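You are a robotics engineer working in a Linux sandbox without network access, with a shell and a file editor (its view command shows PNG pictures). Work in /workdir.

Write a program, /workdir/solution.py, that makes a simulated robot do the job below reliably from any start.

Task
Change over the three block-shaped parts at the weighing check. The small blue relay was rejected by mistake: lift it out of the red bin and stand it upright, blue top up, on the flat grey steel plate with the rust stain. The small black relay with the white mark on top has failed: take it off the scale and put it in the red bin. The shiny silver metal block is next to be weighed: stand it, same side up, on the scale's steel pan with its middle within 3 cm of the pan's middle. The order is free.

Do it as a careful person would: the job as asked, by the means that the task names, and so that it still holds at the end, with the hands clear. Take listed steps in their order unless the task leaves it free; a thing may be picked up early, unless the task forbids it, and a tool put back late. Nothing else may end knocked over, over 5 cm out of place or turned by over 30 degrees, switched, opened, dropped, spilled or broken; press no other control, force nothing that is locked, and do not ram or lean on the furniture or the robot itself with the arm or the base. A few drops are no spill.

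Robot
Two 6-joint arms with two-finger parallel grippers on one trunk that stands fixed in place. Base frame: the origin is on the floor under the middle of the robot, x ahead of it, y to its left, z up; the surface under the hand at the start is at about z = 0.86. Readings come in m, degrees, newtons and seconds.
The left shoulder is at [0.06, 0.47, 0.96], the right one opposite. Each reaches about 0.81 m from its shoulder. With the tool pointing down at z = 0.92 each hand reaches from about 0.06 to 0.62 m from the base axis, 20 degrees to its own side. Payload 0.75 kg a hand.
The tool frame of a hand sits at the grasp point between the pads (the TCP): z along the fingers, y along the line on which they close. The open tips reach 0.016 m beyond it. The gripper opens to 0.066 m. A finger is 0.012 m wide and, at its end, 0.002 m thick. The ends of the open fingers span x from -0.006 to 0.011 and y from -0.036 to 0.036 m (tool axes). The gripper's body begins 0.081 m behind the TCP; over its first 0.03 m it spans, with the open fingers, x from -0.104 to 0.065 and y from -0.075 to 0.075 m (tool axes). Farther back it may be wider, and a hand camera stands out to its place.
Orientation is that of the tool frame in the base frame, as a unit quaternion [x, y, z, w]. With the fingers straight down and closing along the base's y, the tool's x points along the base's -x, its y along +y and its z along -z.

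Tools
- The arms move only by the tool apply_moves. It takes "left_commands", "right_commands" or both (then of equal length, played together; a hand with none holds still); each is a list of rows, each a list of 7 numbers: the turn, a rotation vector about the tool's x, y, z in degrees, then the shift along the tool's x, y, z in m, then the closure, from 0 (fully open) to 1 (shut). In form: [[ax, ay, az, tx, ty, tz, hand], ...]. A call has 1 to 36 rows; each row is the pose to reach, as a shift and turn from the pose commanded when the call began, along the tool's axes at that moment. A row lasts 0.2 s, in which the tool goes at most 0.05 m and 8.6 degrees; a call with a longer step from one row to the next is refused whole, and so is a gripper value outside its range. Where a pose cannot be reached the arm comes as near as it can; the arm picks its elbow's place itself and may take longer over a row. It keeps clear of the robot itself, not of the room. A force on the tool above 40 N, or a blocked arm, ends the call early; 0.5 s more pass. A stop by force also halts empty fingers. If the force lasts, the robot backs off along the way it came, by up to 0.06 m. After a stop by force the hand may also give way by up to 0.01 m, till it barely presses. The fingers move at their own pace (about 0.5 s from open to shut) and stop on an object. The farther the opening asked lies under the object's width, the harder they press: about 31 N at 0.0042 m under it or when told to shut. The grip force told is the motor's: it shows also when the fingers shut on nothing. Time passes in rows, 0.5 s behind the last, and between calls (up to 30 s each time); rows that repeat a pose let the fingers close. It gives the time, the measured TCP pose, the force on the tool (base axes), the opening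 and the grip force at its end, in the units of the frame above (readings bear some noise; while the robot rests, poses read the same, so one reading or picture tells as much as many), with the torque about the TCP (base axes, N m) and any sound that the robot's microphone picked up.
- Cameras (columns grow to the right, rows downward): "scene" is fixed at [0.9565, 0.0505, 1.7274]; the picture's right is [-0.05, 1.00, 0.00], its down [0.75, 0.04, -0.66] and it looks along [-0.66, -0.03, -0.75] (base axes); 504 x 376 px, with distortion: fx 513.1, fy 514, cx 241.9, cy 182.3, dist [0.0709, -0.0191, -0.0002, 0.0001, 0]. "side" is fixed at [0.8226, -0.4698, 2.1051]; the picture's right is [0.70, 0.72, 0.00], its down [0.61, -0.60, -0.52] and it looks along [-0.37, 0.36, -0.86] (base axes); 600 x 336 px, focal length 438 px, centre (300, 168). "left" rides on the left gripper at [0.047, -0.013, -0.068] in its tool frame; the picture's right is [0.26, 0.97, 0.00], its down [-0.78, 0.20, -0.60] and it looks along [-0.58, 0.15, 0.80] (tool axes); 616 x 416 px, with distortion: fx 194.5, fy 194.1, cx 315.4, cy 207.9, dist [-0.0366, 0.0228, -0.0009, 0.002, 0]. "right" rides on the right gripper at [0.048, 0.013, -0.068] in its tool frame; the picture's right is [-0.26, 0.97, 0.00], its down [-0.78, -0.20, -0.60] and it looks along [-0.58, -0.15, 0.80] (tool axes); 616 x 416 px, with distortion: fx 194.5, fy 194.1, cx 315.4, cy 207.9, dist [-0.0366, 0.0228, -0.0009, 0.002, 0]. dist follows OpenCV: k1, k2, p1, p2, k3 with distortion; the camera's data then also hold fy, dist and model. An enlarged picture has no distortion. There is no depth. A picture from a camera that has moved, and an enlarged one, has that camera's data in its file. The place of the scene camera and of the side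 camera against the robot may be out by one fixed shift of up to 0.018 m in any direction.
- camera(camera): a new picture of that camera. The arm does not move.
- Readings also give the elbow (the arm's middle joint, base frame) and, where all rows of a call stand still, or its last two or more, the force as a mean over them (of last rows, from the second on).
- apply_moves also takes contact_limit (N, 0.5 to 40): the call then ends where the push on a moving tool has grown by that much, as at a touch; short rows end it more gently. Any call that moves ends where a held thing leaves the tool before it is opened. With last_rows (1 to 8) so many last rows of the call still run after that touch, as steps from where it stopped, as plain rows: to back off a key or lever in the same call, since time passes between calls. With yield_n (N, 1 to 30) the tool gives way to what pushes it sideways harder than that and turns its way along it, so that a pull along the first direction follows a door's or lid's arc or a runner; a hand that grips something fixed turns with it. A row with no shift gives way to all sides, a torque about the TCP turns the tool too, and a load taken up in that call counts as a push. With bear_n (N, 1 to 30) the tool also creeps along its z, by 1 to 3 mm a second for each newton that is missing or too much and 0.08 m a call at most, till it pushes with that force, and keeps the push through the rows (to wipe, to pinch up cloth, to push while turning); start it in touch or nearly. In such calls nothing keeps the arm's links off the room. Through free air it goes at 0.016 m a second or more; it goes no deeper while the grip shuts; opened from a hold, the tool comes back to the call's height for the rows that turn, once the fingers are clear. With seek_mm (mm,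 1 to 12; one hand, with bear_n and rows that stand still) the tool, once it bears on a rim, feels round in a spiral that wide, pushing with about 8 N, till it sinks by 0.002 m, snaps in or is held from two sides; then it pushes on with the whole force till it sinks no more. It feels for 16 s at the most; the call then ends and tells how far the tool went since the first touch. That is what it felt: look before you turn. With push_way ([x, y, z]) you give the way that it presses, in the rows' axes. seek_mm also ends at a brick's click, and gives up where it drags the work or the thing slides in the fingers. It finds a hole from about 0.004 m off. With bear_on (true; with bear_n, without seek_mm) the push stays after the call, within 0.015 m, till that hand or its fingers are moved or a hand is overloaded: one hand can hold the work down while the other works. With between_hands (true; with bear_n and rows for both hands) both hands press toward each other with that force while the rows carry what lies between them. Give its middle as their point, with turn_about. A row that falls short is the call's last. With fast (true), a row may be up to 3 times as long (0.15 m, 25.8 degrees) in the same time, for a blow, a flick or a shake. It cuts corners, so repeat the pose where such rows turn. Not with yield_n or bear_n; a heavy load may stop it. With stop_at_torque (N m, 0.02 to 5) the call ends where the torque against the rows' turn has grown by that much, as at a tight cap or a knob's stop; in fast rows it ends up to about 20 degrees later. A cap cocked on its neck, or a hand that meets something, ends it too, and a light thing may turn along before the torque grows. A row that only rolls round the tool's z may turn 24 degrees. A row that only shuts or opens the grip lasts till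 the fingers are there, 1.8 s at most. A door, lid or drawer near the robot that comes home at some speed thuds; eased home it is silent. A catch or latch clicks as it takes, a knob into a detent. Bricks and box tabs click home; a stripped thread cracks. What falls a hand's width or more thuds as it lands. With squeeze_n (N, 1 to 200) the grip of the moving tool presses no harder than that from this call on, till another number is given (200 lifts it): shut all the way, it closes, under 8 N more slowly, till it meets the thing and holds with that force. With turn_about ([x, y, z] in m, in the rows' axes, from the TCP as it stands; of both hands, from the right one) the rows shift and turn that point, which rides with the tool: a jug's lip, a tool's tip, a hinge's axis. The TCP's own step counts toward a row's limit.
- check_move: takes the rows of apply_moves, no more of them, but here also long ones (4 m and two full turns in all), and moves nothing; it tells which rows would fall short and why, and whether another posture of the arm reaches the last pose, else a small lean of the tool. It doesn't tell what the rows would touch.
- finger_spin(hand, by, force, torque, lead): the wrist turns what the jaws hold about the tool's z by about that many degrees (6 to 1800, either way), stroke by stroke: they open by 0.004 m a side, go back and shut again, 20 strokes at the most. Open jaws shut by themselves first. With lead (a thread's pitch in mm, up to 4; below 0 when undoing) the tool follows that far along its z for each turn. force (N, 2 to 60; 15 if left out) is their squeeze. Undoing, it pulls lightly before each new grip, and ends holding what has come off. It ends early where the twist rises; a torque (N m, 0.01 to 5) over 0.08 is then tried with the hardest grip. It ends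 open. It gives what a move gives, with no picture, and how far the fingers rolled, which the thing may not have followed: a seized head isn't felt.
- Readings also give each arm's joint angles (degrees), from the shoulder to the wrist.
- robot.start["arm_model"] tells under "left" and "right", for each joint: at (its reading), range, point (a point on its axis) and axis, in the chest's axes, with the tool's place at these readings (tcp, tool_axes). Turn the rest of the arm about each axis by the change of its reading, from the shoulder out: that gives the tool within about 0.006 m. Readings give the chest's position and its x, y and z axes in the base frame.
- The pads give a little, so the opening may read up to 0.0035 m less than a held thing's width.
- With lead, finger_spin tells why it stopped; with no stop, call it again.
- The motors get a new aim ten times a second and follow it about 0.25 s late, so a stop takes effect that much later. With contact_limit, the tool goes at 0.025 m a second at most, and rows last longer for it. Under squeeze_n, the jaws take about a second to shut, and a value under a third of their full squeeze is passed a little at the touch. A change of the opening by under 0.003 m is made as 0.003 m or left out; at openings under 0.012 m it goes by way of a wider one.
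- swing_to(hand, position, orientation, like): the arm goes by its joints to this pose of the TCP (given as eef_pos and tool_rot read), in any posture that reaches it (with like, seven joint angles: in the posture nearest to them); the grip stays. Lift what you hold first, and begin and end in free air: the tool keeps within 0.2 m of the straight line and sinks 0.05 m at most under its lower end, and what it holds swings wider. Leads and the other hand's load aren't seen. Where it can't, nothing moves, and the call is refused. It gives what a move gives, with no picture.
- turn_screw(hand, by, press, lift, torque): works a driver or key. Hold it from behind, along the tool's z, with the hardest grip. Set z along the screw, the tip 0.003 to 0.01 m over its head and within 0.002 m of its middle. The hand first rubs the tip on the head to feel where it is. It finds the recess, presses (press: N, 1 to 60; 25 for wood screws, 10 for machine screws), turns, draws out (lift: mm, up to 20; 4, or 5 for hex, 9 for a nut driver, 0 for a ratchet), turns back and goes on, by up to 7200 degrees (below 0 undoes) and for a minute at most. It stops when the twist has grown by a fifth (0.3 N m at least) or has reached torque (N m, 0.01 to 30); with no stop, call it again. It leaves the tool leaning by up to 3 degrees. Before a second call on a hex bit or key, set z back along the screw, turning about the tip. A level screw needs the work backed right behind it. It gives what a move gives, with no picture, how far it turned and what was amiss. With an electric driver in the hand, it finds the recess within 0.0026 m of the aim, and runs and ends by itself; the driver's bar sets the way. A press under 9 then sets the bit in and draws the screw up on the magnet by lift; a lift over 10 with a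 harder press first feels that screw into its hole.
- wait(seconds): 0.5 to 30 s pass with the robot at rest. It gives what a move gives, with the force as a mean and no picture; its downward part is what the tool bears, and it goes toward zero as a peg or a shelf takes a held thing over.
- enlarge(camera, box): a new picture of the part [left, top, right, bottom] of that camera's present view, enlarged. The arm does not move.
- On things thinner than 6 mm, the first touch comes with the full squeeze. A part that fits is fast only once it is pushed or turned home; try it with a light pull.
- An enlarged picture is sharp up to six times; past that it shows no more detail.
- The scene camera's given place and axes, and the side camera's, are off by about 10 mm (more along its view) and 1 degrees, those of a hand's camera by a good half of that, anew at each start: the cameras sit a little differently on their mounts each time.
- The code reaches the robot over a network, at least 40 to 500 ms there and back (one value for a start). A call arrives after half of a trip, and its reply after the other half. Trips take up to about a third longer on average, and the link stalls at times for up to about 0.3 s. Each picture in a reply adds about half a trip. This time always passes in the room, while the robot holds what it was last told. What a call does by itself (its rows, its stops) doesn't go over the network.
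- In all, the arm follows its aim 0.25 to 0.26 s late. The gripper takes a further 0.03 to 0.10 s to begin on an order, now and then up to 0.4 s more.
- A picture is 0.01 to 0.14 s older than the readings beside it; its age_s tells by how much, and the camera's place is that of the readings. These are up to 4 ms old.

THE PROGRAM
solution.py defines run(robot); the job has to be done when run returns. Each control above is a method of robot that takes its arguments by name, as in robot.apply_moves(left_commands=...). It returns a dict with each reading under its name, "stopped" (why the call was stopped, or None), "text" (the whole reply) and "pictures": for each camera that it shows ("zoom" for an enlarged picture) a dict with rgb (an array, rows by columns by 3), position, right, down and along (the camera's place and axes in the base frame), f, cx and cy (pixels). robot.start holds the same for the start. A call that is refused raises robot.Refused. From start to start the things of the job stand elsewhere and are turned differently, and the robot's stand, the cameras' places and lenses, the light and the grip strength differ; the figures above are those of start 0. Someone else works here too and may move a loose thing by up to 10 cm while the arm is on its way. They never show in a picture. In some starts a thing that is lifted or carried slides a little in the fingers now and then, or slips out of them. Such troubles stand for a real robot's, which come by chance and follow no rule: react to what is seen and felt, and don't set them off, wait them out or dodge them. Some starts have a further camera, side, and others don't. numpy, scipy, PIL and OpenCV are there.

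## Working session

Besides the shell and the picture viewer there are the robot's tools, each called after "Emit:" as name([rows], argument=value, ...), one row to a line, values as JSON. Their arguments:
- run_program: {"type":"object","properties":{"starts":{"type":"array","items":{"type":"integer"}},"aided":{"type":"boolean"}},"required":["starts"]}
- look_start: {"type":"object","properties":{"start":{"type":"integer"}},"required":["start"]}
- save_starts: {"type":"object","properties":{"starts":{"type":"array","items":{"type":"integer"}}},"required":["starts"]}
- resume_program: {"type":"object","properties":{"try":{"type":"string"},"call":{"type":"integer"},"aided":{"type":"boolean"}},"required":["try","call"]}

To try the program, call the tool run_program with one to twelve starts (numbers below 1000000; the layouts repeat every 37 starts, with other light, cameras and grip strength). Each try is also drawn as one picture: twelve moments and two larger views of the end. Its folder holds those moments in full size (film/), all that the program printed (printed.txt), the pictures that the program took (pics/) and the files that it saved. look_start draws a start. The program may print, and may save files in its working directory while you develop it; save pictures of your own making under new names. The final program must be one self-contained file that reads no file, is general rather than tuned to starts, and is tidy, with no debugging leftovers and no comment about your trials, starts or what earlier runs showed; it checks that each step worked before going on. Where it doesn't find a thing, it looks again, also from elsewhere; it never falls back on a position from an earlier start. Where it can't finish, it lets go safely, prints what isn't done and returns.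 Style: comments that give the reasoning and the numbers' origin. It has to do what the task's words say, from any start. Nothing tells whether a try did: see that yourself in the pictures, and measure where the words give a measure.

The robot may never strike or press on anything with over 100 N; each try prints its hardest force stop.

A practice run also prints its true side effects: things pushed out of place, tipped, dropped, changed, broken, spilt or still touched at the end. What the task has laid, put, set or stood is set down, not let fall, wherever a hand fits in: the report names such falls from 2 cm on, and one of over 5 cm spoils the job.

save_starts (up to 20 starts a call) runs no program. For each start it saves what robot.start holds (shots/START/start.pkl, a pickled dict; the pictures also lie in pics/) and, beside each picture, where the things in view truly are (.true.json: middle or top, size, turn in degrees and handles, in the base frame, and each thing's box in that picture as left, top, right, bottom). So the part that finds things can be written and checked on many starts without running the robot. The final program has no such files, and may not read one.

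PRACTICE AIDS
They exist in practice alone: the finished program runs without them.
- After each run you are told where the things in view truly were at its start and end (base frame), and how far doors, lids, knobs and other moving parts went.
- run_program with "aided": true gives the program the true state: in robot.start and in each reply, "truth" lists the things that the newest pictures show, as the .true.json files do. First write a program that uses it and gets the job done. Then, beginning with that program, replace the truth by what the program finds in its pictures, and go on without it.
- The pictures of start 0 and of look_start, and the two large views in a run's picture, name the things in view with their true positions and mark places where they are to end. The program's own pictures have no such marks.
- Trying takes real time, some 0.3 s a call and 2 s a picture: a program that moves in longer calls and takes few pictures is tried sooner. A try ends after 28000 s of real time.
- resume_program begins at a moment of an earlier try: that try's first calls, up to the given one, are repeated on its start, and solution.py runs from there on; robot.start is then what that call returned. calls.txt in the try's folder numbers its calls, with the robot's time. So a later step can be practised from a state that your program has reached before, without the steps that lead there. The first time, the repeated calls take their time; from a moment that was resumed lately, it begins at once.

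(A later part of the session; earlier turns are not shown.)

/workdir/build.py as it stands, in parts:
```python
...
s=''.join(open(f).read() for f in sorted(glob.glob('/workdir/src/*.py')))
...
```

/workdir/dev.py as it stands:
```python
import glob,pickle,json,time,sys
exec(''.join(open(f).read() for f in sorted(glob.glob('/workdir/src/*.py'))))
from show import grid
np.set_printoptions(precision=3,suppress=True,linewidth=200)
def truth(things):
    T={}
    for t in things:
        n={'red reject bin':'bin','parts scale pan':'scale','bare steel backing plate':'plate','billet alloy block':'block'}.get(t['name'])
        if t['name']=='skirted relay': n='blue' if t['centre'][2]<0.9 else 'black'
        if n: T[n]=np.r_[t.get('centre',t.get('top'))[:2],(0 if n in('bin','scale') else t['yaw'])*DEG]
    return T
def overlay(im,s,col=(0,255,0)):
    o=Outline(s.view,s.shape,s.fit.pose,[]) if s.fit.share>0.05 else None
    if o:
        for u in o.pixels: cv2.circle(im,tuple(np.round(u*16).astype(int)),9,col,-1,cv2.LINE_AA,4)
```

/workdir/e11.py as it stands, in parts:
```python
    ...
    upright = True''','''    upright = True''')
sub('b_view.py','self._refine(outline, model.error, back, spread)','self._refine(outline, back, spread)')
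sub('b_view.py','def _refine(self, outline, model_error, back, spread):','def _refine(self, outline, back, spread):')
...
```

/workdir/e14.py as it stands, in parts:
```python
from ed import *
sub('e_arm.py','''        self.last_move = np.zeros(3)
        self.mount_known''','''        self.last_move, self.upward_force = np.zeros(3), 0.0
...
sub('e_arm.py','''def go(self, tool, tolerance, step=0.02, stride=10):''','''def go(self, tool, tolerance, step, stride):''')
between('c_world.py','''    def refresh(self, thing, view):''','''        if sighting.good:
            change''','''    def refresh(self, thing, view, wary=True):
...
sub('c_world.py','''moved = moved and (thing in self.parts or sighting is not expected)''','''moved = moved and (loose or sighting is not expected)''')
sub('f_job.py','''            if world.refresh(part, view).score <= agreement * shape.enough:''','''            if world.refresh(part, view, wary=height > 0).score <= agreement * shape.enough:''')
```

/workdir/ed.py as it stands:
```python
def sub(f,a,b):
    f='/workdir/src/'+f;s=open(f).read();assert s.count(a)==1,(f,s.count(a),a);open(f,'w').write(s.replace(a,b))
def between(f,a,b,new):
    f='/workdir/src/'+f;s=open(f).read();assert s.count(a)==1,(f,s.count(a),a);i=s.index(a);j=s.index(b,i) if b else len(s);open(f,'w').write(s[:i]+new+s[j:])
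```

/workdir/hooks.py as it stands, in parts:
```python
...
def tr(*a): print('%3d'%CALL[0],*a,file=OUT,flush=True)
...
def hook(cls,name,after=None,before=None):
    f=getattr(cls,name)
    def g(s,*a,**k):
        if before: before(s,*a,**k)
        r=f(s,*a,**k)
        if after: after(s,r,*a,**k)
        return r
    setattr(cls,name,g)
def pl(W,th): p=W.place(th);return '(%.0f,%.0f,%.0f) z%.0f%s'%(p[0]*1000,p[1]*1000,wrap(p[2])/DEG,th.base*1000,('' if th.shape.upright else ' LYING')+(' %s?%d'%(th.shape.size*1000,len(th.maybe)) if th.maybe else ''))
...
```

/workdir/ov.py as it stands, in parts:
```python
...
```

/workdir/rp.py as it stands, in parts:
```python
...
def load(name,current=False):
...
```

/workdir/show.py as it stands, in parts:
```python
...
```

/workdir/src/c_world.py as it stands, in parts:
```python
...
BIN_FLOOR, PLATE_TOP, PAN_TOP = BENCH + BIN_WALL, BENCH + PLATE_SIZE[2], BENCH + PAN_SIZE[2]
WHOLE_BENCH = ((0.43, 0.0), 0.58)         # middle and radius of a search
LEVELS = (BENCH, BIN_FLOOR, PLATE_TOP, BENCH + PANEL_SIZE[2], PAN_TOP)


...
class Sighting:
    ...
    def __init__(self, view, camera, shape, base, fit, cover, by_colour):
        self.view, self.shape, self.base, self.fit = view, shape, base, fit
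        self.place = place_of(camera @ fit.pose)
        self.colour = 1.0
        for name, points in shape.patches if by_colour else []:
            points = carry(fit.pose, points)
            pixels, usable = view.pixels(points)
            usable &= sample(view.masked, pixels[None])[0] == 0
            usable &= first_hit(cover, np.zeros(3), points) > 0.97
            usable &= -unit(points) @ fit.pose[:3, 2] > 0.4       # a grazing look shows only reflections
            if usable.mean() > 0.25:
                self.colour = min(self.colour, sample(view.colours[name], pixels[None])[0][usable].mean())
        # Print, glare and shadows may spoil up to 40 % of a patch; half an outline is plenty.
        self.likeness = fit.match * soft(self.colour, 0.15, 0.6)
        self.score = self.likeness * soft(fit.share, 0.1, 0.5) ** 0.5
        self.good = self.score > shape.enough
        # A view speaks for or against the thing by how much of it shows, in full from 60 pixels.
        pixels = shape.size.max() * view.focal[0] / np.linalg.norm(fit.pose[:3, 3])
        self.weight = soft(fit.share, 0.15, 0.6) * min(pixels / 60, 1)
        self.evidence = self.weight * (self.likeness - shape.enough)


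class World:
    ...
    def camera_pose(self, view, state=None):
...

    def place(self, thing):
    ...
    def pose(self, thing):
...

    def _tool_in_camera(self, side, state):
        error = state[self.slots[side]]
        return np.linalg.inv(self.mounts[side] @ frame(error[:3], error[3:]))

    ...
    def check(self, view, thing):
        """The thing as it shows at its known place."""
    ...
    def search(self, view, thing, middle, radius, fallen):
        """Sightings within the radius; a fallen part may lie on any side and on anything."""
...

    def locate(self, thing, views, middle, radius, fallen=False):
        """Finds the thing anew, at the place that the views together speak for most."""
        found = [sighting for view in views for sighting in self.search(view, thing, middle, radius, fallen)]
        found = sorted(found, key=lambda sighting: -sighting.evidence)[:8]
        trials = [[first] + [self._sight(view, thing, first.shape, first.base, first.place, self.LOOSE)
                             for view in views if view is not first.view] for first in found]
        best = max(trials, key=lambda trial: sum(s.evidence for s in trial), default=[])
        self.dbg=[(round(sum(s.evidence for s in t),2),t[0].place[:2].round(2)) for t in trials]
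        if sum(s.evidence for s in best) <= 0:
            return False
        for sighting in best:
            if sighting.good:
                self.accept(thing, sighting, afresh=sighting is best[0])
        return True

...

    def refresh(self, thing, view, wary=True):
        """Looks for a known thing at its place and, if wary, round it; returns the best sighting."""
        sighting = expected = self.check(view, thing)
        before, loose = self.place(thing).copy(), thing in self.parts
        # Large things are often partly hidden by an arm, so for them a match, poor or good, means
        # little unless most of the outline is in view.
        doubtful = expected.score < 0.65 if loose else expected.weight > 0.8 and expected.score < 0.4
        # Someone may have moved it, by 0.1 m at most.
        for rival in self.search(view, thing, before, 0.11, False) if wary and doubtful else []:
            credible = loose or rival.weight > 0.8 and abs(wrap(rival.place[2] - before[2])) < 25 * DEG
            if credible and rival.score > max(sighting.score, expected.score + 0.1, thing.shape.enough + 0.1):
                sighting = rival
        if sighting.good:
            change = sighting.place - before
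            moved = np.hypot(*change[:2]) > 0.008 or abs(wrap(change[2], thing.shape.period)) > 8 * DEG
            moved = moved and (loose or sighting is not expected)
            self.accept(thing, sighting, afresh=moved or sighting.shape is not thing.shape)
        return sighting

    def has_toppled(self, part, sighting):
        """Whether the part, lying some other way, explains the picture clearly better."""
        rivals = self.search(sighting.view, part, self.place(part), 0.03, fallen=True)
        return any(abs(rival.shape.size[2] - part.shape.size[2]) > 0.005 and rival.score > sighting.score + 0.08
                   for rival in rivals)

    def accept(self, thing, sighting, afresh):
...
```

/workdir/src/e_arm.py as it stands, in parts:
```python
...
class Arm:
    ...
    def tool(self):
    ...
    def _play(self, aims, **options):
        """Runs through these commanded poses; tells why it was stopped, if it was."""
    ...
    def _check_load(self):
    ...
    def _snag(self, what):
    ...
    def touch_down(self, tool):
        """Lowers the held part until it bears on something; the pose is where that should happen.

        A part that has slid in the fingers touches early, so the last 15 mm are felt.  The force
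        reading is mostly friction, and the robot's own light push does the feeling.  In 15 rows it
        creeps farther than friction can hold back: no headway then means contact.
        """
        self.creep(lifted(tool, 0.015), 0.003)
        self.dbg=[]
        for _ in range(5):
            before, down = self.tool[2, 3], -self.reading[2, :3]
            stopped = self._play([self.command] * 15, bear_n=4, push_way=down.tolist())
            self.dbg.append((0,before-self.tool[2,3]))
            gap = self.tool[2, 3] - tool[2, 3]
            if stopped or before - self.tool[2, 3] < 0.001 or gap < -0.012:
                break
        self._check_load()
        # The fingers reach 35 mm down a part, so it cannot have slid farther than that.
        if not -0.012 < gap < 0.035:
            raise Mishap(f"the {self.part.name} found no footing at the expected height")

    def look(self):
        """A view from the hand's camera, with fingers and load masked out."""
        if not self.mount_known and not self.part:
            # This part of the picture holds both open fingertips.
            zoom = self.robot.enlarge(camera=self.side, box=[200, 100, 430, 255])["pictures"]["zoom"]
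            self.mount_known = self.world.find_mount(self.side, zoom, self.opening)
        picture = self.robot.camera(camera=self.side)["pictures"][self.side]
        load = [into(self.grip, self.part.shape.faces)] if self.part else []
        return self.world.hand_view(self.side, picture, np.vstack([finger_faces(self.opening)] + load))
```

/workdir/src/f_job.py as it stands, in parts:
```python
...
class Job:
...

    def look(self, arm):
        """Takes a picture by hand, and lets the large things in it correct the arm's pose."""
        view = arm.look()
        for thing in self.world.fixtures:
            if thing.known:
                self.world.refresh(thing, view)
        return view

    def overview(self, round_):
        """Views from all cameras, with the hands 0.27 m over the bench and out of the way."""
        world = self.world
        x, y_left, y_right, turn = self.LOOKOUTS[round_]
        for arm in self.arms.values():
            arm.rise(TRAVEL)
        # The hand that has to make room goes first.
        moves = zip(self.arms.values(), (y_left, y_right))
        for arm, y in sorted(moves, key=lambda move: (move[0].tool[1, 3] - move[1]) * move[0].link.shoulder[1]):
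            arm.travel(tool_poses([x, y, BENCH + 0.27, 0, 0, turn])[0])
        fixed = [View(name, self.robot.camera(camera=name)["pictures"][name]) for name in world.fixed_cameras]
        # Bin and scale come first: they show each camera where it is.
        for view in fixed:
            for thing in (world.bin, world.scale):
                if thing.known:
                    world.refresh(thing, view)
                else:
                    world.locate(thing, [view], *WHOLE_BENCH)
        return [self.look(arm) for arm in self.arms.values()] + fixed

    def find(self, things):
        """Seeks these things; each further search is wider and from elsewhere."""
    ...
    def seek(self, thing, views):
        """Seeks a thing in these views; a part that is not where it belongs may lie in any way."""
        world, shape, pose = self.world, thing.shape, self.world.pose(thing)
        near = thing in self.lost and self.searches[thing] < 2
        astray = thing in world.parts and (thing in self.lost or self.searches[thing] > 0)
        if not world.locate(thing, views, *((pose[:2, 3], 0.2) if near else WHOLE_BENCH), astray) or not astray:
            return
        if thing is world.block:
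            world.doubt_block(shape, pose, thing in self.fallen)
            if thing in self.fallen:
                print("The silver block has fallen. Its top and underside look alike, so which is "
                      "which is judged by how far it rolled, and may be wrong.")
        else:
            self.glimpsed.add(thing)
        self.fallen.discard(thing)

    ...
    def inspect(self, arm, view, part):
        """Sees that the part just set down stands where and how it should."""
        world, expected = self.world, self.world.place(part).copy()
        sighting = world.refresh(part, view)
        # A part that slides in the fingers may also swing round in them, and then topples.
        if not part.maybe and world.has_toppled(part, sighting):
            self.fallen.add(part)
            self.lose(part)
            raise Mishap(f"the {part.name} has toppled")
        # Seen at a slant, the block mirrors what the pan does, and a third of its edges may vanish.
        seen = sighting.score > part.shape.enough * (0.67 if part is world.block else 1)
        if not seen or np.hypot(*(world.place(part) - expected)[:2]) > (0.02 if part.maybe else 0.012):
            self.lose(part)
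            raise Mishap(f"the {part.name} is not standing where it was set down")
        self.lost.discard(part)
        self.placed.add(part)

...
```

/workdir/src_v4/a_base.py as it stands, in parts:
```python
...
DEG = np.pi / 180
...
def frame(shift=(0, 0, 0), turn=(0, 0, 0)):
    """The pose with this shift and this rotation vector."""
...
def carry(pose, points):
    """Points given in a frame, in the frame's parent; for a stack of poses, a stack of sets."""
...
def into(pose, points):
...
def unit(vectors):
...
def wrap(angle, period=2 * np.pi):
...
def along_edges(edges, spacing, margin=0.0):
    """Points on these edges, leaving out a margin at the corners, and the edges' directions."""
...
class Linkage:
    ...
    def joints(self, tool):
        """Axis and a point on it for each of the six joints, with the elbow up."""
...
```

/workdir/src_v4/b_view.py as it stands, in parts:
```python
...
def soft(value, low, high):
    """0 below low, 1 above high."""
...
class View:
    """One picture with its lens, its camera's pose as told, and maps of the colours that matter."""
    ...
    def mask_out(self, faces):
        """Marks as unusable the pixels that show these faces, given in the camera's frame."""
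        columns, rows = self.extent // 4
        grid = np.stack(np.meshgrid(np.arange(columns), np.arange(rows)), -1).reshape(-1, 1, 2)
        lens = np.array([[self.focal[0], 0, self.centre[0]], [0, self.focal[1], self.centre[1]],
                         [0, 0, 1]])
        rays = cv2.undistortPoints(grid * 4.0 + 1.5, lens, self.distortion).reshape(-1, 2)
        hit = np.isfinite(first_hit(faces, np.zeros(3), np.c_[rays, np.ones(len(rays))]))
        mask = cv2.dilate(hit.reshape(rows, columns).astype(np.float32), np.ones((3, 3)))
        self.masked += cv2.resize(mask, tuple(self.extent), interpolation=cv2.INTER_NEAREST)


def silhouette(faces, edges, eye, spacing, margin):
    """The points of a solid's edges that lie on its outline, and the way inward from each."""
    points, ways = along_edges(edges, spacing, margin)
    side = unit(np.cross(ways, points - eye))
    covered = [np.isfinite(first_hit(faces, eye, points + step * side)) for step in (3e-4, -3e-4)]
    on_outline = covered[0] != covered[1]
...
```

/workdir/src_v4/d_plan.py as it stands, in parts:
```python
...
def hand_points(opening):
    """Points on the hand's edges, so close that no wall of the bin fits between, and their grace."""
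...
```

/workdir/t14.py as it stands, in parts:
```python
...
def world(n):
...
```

View /workdir/v/b.png

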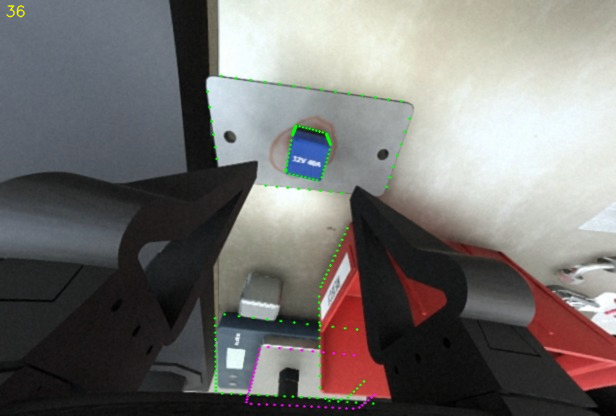

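View /workdir/v/a.png

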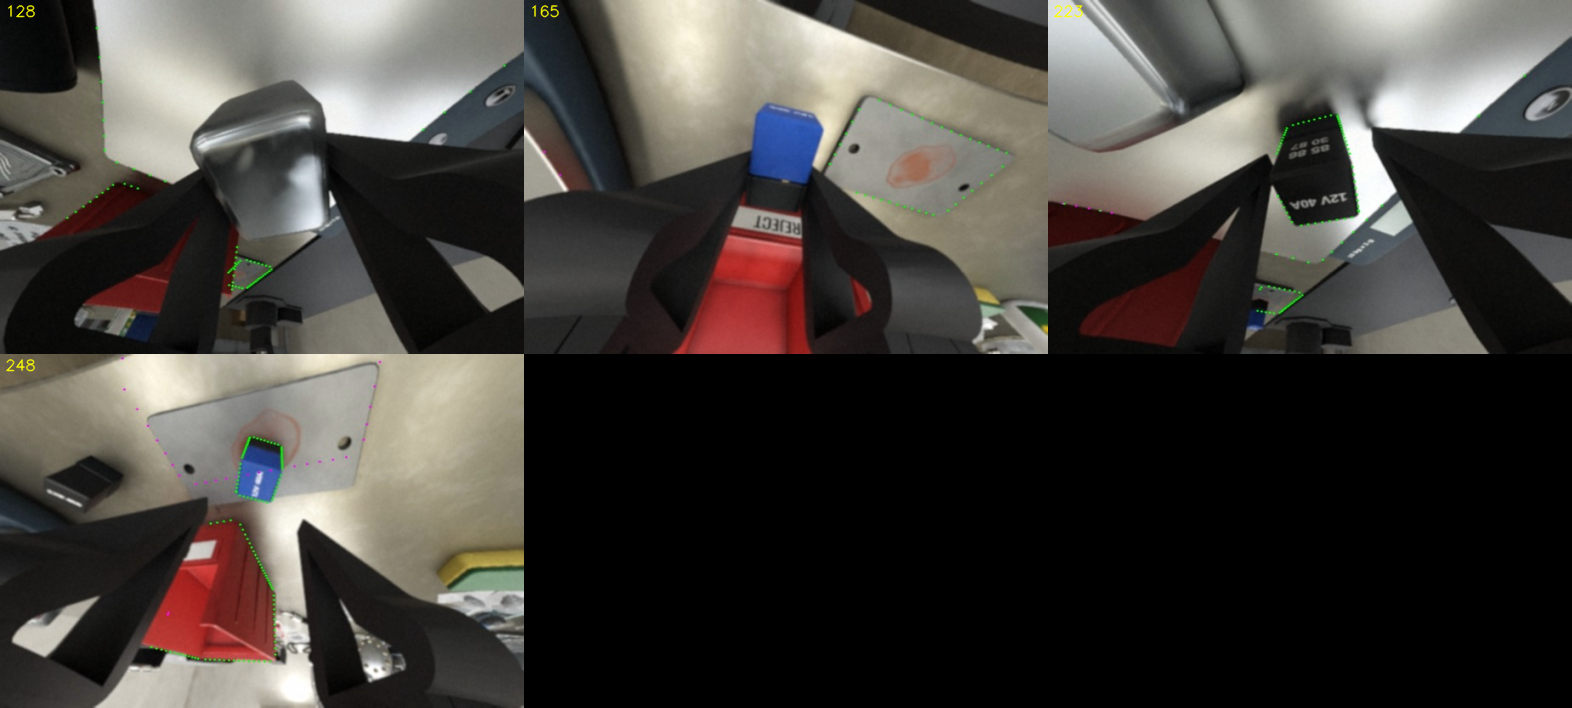

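```bash
cd /workdir; python3 ov.py 027_start225 3 4 6 8 11 12 13 14; cat t13.py | head -30; ls t2*.py; head -40 t22.py
```

```text
from dev import *
def desc(W,side,tool):
    a=attitude(W.links[side],tool);return '%s yaw%4.0f st%.3f'%(side[0],a[5]/DEG,W.links[side].stretch(tool))
for st in map(int,sys.argv[1:]):
    S=pickle.load(open(f'shots/{st}/start.pkl','rb'))
    T=truth(sum([json.load(open(f'shots/{st}/pics/000_{c}.true.json'))['things'] for c in S['pictures']],[]))
    W=World(S);P=Planner(W)
    for n in T: th=getattr(W,n);W.put(th,th.shape,th.base,T[n])
    for n in('blue','black','block'):
        th=getattr(W,n);out=[];t0=time.time()
        for leg in range(3):
            c=P.pick(th);P.dbg=c[0];c=c[1:]
            if c[0] is None: out.append('NONE');break
            side,g=c;op=opening_for(grip_width(th.shape,g));pts,gr=hand_points(op);t=W.pose(th)@g
            d=P.release(side,th,g,t);t2=d.pose@g
            out.append('[%.1f w%.0f t%3.0f h%.0f %s c%.0f -> %.2f,%.2f %s c%.0f]'%(P.dbg,grip_width(th.shape,g)*1000,np.arcsin(g[2,0])/DEG,g[2,3]*1000,desc(W,side,t),1000*W.clearance(carry(t,pts),th,gr),*d.pose[:2,3],desc(W,side,t2)[2:],1000*W.clearance(carry(t2,pts),th,gr)))
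            W.put(th,d.shape,d.stand[2,3],place_of(d.stand))
            if d.stand[2,3]!=BENCH and (n!='block' or np.linalg.norm(d.stand[:2,3]-T['scale'][:2])<0.02): break
        print(st,n[:3],*out,'%.0fs'%(time.time()-t0),flush=True)
t2.py
t20.py
t21.py
t22.py
t23.py
t24.py
t25.py
import sys,glob,time;from rp import *
# after each release: score of the expected attitude against the best other one
for run in sorted(sum([glob.glob(f'/workdir/runs/{a}*') for a in sys.argv[2:]],[]))[int(sys.argv[1])::2]:
    G,F,End,LOG=load(os.path.basename(run));out=[];flag=[0]
    G['hook'](G['Job'],'let_go',lambda J,r,arm:flag.__setitem__(0,1))
    def after(W,s,th,view):
        if flag[0] and th in W.parts:
            flag[0]=0;t0=time.time()
            r=[x for x in W.search(view,th,W.place(th),0.03,True) if abs(x.shape.size[2]-th.shape.size[2])>0.005]
            out.append('%s%.2f/%.2f'%(th.name[:3],s.score,max([x.score for x in r],default=0)))
    G['hook'](G['World'],'refresh',after)
    try: G['run'](F)
    except (End,AssertionError) as e: out.append(repr(e))
    print(os.path.basename(run).replace('start',''),*out,flush=True)
```

View /workdir/v/a.png

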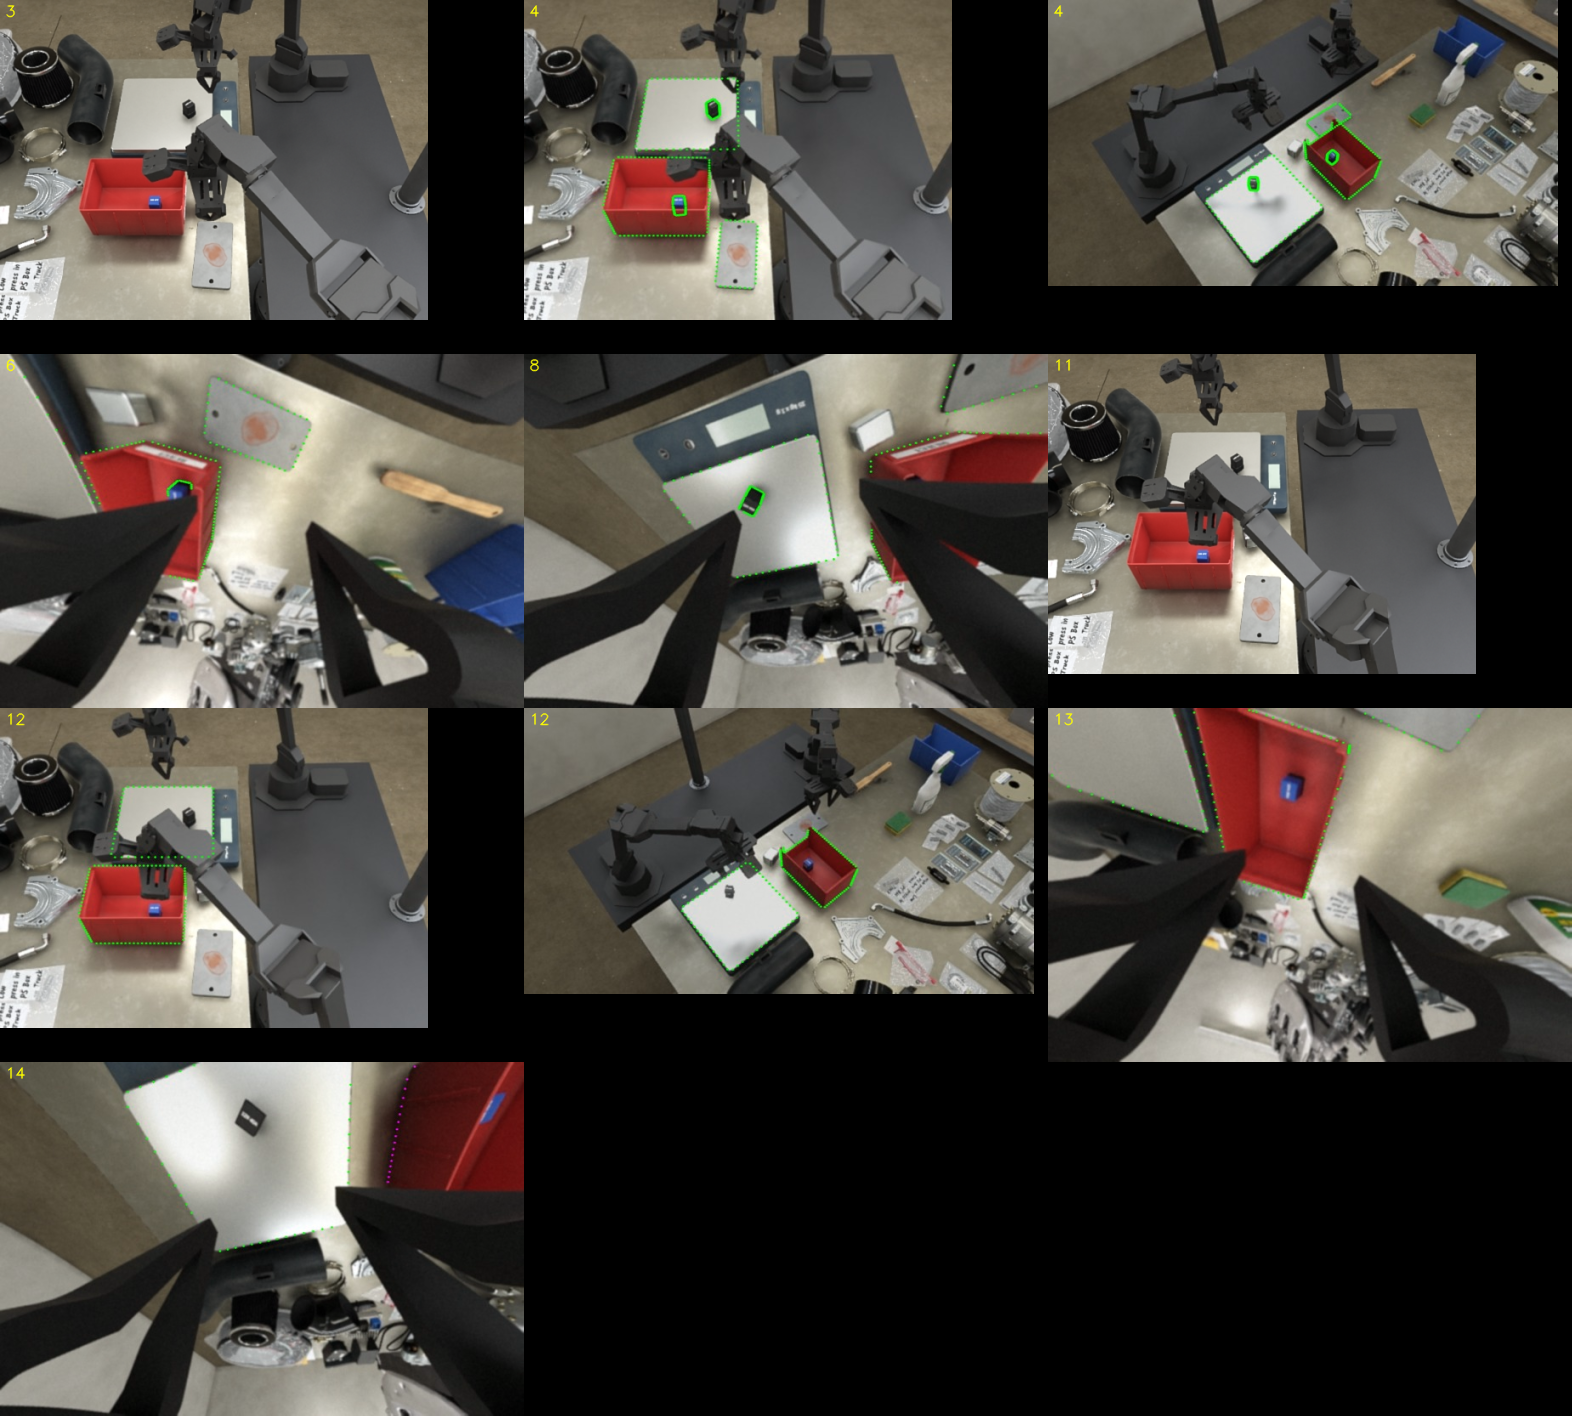

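```bash
cd /workdir; cat rp.py; cat dev.py | head -40; cat show.py; ls runs | wc -l; du -sh runs; ls runs | sed 's/_start.*//' | sort | uniq -c | tr '\n' ' '
```

```text
import sys,pickle,glob,cv2,os,numpy as np
# replays a logged run through the run's own program (or the current one); extra code may hook in
def load(name,current=False):
    run=os.path.abspath(glob.glob(f'/workdir/runs/{name}*')[0]);S,LOG,OV=pickle.load(open(run+'/log.pkl','rb'))
    os.makedirs('/tmp/rp%d'%os.getpid(),exist_ok=True);os.chdir('/tmp/rp%d'%os.getpid())
    G={};exec(open('/workdir/solution.py' if current else run+'/solution.py').read(),G)
    class End(BaseException): pass
    class Fake:
        start=S;i=0;stop=10**9
        class Refused(Exception): pass
        def __getattr__(s,n):
            def g(**k):
                if s.i>=min(len(LOG),s.stop): raise End
                c,m,kk,r,p=LOG[s.i];s.i+=1;assert m==n,(c,m,n)
                return dict(r,pictures={a:{c:(cv2.imdecode(d,1) if c=='rgb' else d) for c,d in b.items()} for a,b in p.items()})
            return g
    return G,Fake(),End,LOG
import glob,pickle,json,time,sys
exec(''.join(open(f).read() for f in sorted(glob.glob('/workdir/src/*.py'))))
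from show import grid
np.set_printoptions(precision=3,suppress=True,linewidth=200)
def truth(things):
    T={}
    for t in things:
        n={'red reject bin':'bin','parts scale pan':'scale','bare steel backing plate':'plate','billet alloy block':'block'}.get(t['name'])
        if t['name']=='skirted relay': n='blue' if t['centre'][2]<0.9 else 'black'
        if n: T[n]=np.r_[t.get('centre',t.get('top'))[:2],(0 if n in('bin','scale') else t['yaw'])*DEG]
    return T
def overlay(im,s,col=(0,255,0)):
    o=Outline(s.view,s.shape,s.fit.pose,[]) if s.fit.share>0.05 else None
    if o:
        for u in o.pixels: cv2.circle(im,tuple(np.round(u*16).astype(int)),9,col,-1,cv2.LINE_AA,4)
import cv2,numpy as np,pickle
def grid(ims,out,cols=3,s=1,labels=None):
    ims=[cv2.resize(np.ascontiguousarray(i[:,:,::-1]),None,fx=s,fy=s,interpolation=cv2.INTER_AREA if s<1 else cv2.INTER_CUBIC) for i in ims]
    if labels:
        for i,l in zip(ims,labels): cv2.putText(i,str(l),(5,16),0,0.5,(0,255,255),1,cv2.LINE_AA)
    H=max(i.shape[0] for i in ims);W=max(i.shape[1] for i in ims)
    ims=[cv2.copyMakeBorder(i,0,H-i.shape[0],0,W-i.shape[1],0) for i in ims]
    while len(ims)%cols: ims.append(ims[0]*0)
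    cv2.imwrite(out,np.vstack([np.hstack(ims[k:k+cols]) for k in range(0,len(ims),cols)]))
88
4.1G	runs
      1 002       1 003       6 004       1 005       1 006       1 007       1 008       4 009       8 010       1 011       1 012       1 013       1 014       4 015       4 016       4 017       6 018       8 019       4 020       4 021       4 022       3 023       4 024       2 025       3 026      10 027 
```

```bash
cd /workdir; cat > e15.py <<'EOF'
from ed import *
sub('b_view.py','''        self.masked += cv2.resize(mask, tuple(self.extent), interpolation=cv2.INTER_NEAREST)
''','''        self.masked += cv2.resize(mask, tuple(self.extent), interpolation=cv2.INTER_NEAREST)

    def mask_round(self, points, radius):
        """Marks as unusable the pixels that show balls about these points in the camera's frame."""
        sizes = radius * self.focal[0] / np.maximum(points[:, 2], 0.1)
        for pixel, size in zip(self.pixels(points)[0], sizes):
            cv2.circle(self.masked, (int(pixel[0]), int(pixel[1])), int(size), 1, -1)
''')
sub('c_world.py','''        # A view speaks for or against the thing by how much of it shows, in full from 60 pixels.
        pixels = shape.size.max() * view.focal[0] / np.linalg.norm(fit.pose[:3, 3])
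        self.weight = soft(fit.share, 0.15, 0.6) * min(pixels / 60, 1)
        self.evidence = self.weight * (self.likeness - shape.enough)
''','''        # A view speaks for or against the thing by how much of it shows: in full from 60 pixels,
        # and from 30 degrees over the level.
        pixels = shape.size.max() * view.focal[0] / np.linalg.norm(fit.pose[:3, 3])
        steepness = -unit(fit.pose[:3, 3]) @ fit.pose[:3, 2]
        self.weight = soft(fit.share, 0.15, 0.6) * min(pixels / 60, 1) * soft(steepness, 0.15, 0.5)
        self.evidence = self.weight * (self.likeness - shape.enough)
''')
sub('c_world.py','''    def locate(self, thing, views, middle, radius, fallen=False):''','''    def locate(self, thing, views, middle, radius, fallen=False, needed=0.0):''')
sub('c_world.py','''        if sum(s.evidence for s in best) <= 0:''','''        if sum(s.evidence for s in best) <= needed:''')
between('c_world.py','''    def refresh(self, thing, view, wary=True):''','''    def has_toppled''','''    def refresh(self, thing, view, wary=False):
        """Looks for a known thing at its place and, if wary, round it; returns the best sighting."""
        sighting, before = self.check(view, thing), self.place(thing).copy()
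        if wary and sighting.score < 0.65:
            needed = max(sighting.score, thing.shape.enough) + 0.1
            rivals = [rival for rival in self.search(view, thing, before, STRAY, False) if rival.score > needed]
            sighting = max(rivals + [sighting], key=lambda each: each.score)
        if sighting.good:
            change = sighting.place - before
            moved = np.hypot(*change[:2]) > 0.008 or abs(wrap(change[2], thing.shape.period)) > 8 * DEG
            self.accept(thing, sighting, afresh=moved and thing in self.parts or sighting.shape is not thing.shape)
        return sighting

    def reconsider(self, fixture, views):
        """Follows a large thing that has been moved.

        One view is easily fooled by other straight edges, so the views together must speak against
        the old place, and for the new one by as much as a single perfect view does.
        """
        if sum(self.check(view, fixture).evidence for view in views) < 0:
            self.locate(fixture, views, self.place(fixture), STRAY, needed=0.45)

''')
sub('c_world.py','''WHOLE_BENCH = ((0.43, 0.0), 0.58)         # middle and radius of a search
''','''WHOLE_BENCH = ((0.43, 0.0), 0.58)         # middle and radius of a search
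STRAY = 0.11                              # someone may move a thing by 0.1 m
''')
sub('c_world.py','''    def _tool_in_camera(self, side, state):''','''    def fixed_view(self, name, picture, bodies):
        """A fixed camera's view with these sets of points masked out, each to its own radius."""
        view = View(name, picture)
        for points, radius in bodies:
            view.mask_round(into(self.camera_pose(view), points), radius)
        return view

    def _tool_in_camera(self, side, state):''')
sub('e_arm.py','''    def look(self):
''','''    def body(self):
        """What the arm hides from a fixed camera, as points with a radius; the links are 0.08 m thick."""
        shoulder, _, elbow, wrist, _, _ = self.link.joints(self.tool)[1]
        return [(along_edges([(shoulder, elbow), (elbow, wrist)], 0.02)[0], 0.045),
                (carry(self.tool, hand_points(self.opening)[0]), 0.015)]

    def look(self):
''')
between('e_arm.py','''        self.dbg=[]
        for _ in range(5):''','''    def body(self)''','''        self.dbg=[]
        for _ in range(5):
            before, down = self.tool[2, 3], -self.reading[2, :3]
            stopped = self._play([self.command] * 15, bear_n=4, push_way=down.tolist())
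            self.dbg.append((0,before-self.tool[2,3]))
            if stopped or before - self.tool[2, 3] < 0.001:
                break
        self._check_load()
        # The fingers reach 35 mm down a part, so it cannot have slid farther than that.
        if self.tool[2, 3] - tool[2, 3] > 0.035:
            self._snag(f"has met something under the {self.part.name}")

''')
between('f_job.py','''    def look(self, arm):''','''    def overview''','''    def fixed_views(self):
        bodies = [body for arm in self.arms.values() for body in arm.body()]
        return [self.world.fixed_view(name, self.robot.camera(camera=name)["pictures"][name], bodies)
                for name in self.world.fixed_cameras]

    def look(self, arm):
        """Takes a picture by hand, and lets the large things in it correct the arm's pose."""
        view = arm.look()
        for thing in self.world.fixtures:
            if thing.known:
                sighting = self.world.refresh(thing, view)
                if sighting.weight > 0.5 and not sighting.good:
                    self.world.reconsider(thing, [view] + self.fixed_views())
        return view

''')
sub('f_job.py','''        fixed = [View(name, self.robot.camera(camera=name)["pictures"][name]) for name in world.fixed_cameras]
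''','''        fixed = self.fixed_views()
''')
sub('f_job.py','''(thing in self.lost or self.searches[thing] > 0)''','''(thing in self.lost or self.searches[thing] > 1)''')
sub('f_job.py','''sighting = world.refresh(part, view)
''','''sighting = world.refresh(part, view, wary=True)
''')
EOF
python3 e15.py; cat >> hooks.py <<'EOF'
hook(World,'reconsider',lambda W,r,th,vs:tr(' RECONSIDER',th.name,[round(float(W.check(v,th).evidence),2) for v in vs],pl(W,th)))
EOF
python3 build.py; cat > t26.py <<'EOF'
import sys,glob,time;from rp import *
from show import grid
# first search replayed with the current program: errors and evidence
runs=[r for r in sorted(glob.glob('/workdir/runs/0[12]*')) if r.split('/')[-1][:3]>='015' and os.path.exists(r+'/log.pkl')]
for run in runs[int(sys.argv[1])::2]:
    G,F,End,LOG=load(os.path.basename(run),True);T={}
    for l in [(0,0,0,F.start)]+LOG[:8]:
        t=l[3].get('truth') or [];t=t['things'] if isinstance(t,dict) else t
        for x in t:
            n={'red reject bin':'bin','parts scale pan':'scale','bare steel backing plate':'plate','billet alloy block':'block'}.get(x['name'])
            if x['name']=='skirted relay': n='blue' if x['centre'][2]<0.9 else 'black'
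            if n: T[n]=np.array(x.get('centre',x.get('top'))[:2])
    if len(T)<6: continue
    J=G['Job'](G['Spy'](F));W=J.world;ev={}
    G['hook'](G['World'],'locate',lambda W,r,th,*a,**k:ev.__setitem__(th,W.dbg))
    fixed=[];G['hook'](G['Job'],'fixed_views',lambda J,r:fixed.extend(r))
    G['World'].reconsider=lambda *a:None
    try: J.find(list(W.things))
    except (End,AssertionError,KeyError) as e: print(os.path.basename(run),repr(e));continue
    out=[]
    for n in('bin','scale','plate','blue','black','block'):
        th=getattr(W,n);e=ev.get(th,[]);good=max([a for a,p in e if np.linalg.norm(p-T[n])<0.05*(1+(n in('bin','scale')))*.6],default=-9);bad=max([a for a,p in e if np.linalg.norm(p-T[n])>0.05],default=-9)
        out.append('%s %s %.2f/%s'%(n,'%2.0f'%(np.linalg.norm(W.place(th)[:2]-T[n])*1000) if th.known else '--',good,'%.2f'%bad if bad>-9 else ''))
    print(os.path.basename(run).replace('start',''),len(W.fixed_cameras),' '.join(out),flush=True)
    for v in fixed: cv2.imwrite('/workdir/v/m_%s_%s.png'%(os.path.basename(run),v.camera),(v.rgb*255*(1-0.5*(v.masked[...,None]>0)*np.array([0,1,1])))[...,::-1].astype('uint8'))
EOF
export OMP_NUM_THREADS=1 OPENBLAS_NUM_THREADS=1; (timeout 560 python3 t26.py 0 > /tmp/a0 2>&1 &); timeout 560 python3 t26.py 1 > /tmp/a1 2>&1; sleep 5; cat /tmp/a0 /tmp/a1 | sort
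```

```text
1839 lines
015_41 2 bin  6 0.37/0.10 scale  3 0.54/0.12 plate  7 0.93/ blue  5 0.30/ black  4 0.55/ block  4 0.30/-0.16
015_42 2 bin 10 0.26/ scale  4 0.43/ plate 10 1.09/ blue  8 0.35/ black  4 0.36/ block  8 0.28/-0.08
015_44 2 bin  7 0.29/ scale  4 0.50/0.07 plate  8 1.06/ blue  7 0.36/ black  3 0.33/ block  6 0.20/-0.22
015_50 2 bin  4 0.42/ scale  6 0.50/0.22 plate  2 0.91/ blue  3 0.35/ black  6 0.44/ block  3 0.17/-0.11
016_0 2 bin  3 0.31/ scale  3 0.46/ plate  4 1.22/ blue  4 0.30/ black  1 0.23/ block  2 0.31/-0.10
016_1 2 bin 11 0.28/ scale  9 0.55/ plate  8 0.88/ blue 10 0.22/ black  8 0.37/ block  9 0.35/-0.21
016_15 2 bin 11 0.28/ scale  9 0.55/ plate  8 0.88/ blue 10 0.22/ black  8 0.37/ block  9 0.35/-0.21
016_2 2 bin  2 0.22/0.04 scale  4 0.56/ plate  3 0.97/ blue  1 0.41/ black  7 0.46/ block  3 0.23/-0.11
017_40 2 bin  3 0.42/ scale  4 0.54/0.10 plate  4 0.70/ blue  3 0.13/ black 10 0.18/ block  4 0.24/-0.10
017_46 2 bin  6 0.25/ scale  6 0.53/ plate  9 0.93/ blue  6 0.36/ black  6 0.42/ block  6 0.22/-0.07
017_47 2 bin  6 0.36/ scale  5 0.58/ plate  7 1.02/-0.62 blue  6 0.26/ black  5 0.48/ block  6 0.18/-0.02
017_48 2 bin  7 0.34/ scale  5 0.59/ plate  7 0.90/ blue  6 0.35/ black  5 0.42/ block  5 0.20/
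018_74 2 bin  3 0.41/ scale  3 0.59/0.03 plate  5 1.13/-0.34 blue  2 0.33/ black  3 0.35/ block  4 0.30/-0.19
018_76 2 bin  4 0.34/ scale  5 0.52/ plate  6 0.91/ blue  4 0.36/ black  6 0.57/ block  5 0.21/-0.13
018_78 2 bin  2 0.36/ scale  0 0.58/0.10 plate  2 0.90/-0.89 blue  1 0.33/ black  1 0.30/ block  1 0.27/
018_80 2 bin  9 0.33/ scale  9 0.59/ plate  6 0.68/ blue  8 0.18/ black  8 0.26/ block  6 0.17/-0.01
018_82 2 bin  4 0.31/ scale  3 0.47/0.08 plate  6 0.62/ blue  4 0.35/ black  3 0.34/ block  5 0.30/
018_84 2 bin  3 0.30/0.04 scale  6 0.60/ plate  4 0.76/ blue  4 0.38/ black  5 0.48/ block  6 0.28/
019_75 2 bin  4 0.23/ scale 11 0.51/ plate  9 0.94/ blue  5 0.19/ black 14 0.34/ block 11 0.19/
019_77 2 bin  3 0.22/ scale  3 0.54/0.20 plate  4 1.02/ blue  3 0.26/-0.04 black  4 0.37/ block  4 0.26/-0.33
019_85 2 bin  6 0.36/0.02 scale  2 0.60/ plate  7 0.90/ blue  6 0.38/ black  2 0.39/ block  7 0.22/
019_87 2 bin  6 0.47/ scale  9 0.49/ plate  6 0.82/ blue  6 0.30/ black  9 0.59/ block  6 0.18/0.00
019_88 2 bin  6 0.33/ scale  4 0.50/0.09 plate  3 0.76/ blue  5 0.26/ black  3 0.32/ block  5 0.21/
019_90 2 bin  2 0.26/ scale  2 0.48/ plate  4 0.70/ blue  3 0.37/ black  1 0.37/ block  1 0.20/-0.16
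019_93 2 bin  3 0.36/ scale  6 0.51/0.10 plate 11 1.06/ blue  4 0.18/ black  7 0.37/ block  5 0.26/-0.05
019_start92 AssertionError((7, 'enlarge', 'camera'))
020_start111 AssertionError((4, 'enlarge', 'camera'))
020_start113 AssertionError((4, 'enlarge', 'camera'))
020_start115 AssertionError((4, 'enlarge', 'camera'))
020_start120 AssertionError((4, 'enlarge', 'camera'))
021_start111 AssertionError((4, 'enlarge', 'camera'))
021_start113 AssertionError((4, 'enlarge', 'camera'))
021_start115 AssertionError((4, 'enlarge', 'camera'))
021_start121 AssertionError((4, 'enlarge', 'camera'))
022_start114 AssertionError((4, 'enlarge', 'camera'))
022_start116 AssertionError((4, 'enlarge', 'camera'))
022_start118 AssertionError((4, 'enlarge', 'camera'))
022_start123 AssertionError((4, 'enlarge', 'camera'))
023_118 2 bin  6 0.19/0.00 scale  5 0.54/ plate  6 0.97/ blue  5 0.34/ black  4 0.33/ block  5 0.24/-0.16
023_40 2 bin  2 0.42/ scale  4 0.54/0.10 plate  4 0.68/ blue  3 0.13/ black 10 0.18/ block  4 0.22/-0.10
023_43 2 bin  8 0.35/0.04 scale  6 0.52/ plate  7 1.13/ blue  7 0.40/ black  6 0.38/ block  6 0.02/-0.13
024_114 2 bin  4 0.33/ scale  7 0.54/ plate  5 1.00/-0.91 blue  5 0.30/ black  8 0.41/ block  7 0.24/-0.05
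024_118 2 bin  5 0.19/0.00 scale  5 0.54/ plate  5 0.97/ blue  5 0.34/ black  4 0.33/ block  5 0.23/-0.15
024_121 2 bin  6 0.34/ scale  6 0.51/0.01 plate  6 0.97/ blue  6 0.33/ black  5 0.39/ block  6 0.33/-0.39
024_123 2 bin  5 0.27/ scale  4 0.52/ plate  4 1.02/ blue  5 0.27/ black  5 0.36/ block  5 0.18/
025_114 2 bin  5 0.33/ scale  7 0.54/0.10 plate  5 1.00/-0.89 blue  5 0.30/ black  8 0.41/ block  7 0.22/-0.05
025_121 2 bin  6 0.34/ scale  6 0.51/0.01 plate  6 0.98/ blue  6 0.33/ black  6 0.38/ block  7 0.33/-0.37
026_114 2 bin  5 0.33/ scale  7 0.54/ plate  5 1.00/-0.91 blue  5 0.30/ black  7 0.41/ block  7 0.22/-0.06
026_118 2 bin  5 0.19/0.00 scale  4 0.54/ plate  5 0.98/ blue  5 0.34/ black  4 0.33/ block  4 0.23/-0.15
026_43 2 bin  7 0.35/0.04 scale  5 0.52/ plate  6 1.12/ blue  6 0.40/ black  5 0.38/ block  6 0.18/-0.13
027_222 2 bin  2 0.37/ scale  1 0.54/ plate  3 0.82/ blue  2 0.26/ black  1 0.50/ block  2 0.26/0.01
027_223 2 bin  3 0.42/ scale  6 0.43/0.07 plate  5 1.07/ blue  2 0.24/ black  7 0.30/ block  3 0.28/
027_224 2 bin  4 0.42/ scale  6 0.56/ plate  3 1.09/ blue  3 0.37/ black  6 0.29/ block  4 0.18/-0.22
027_225 2 bin  7 0.29/ scale  9 0.44/ plate  9 1.12/ blue  7 0.27/ black 10 0.22/ block  8 0.15/-0.07
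027_226 2 bin  3 0.37/ scale  1 0.54/0.11 plate  3 0.77/ blue  3 0.24/ black  0 0.53/ block  3 0.20/-0.13
027_227 2 bin  4 0.33/ scale  3 0.54/ plate  4 1.05/ blue  3 0.32/ black  4 0.37/ block  3 0.27/-0.14
027_228 2 bin  6 0.18/ scale  5 0.52/ plate  6 0.95/ blue  6 0.34/ black  5 0.32/ block  6 0.27/-0.23
027_229 2 bin  6 0.35/ scale  5 0.58/ plate  8 0.97/-0.61 blue  7 0.23/ black  5 0.33/ block  6 0.29/-0.01
027_230 2 bin  8 0.32/ scale  7 0.56/0.03 plate  8 0.70/ blue  9 0.30/ black  6 0.31/ block  9 0.31/
027_231 2 bin  4 0.28/ scale  6 0.53/ plate  8 0.85/ blue  4 0.33/ black  6 0.55/ block  5 0.30/-0.19
```

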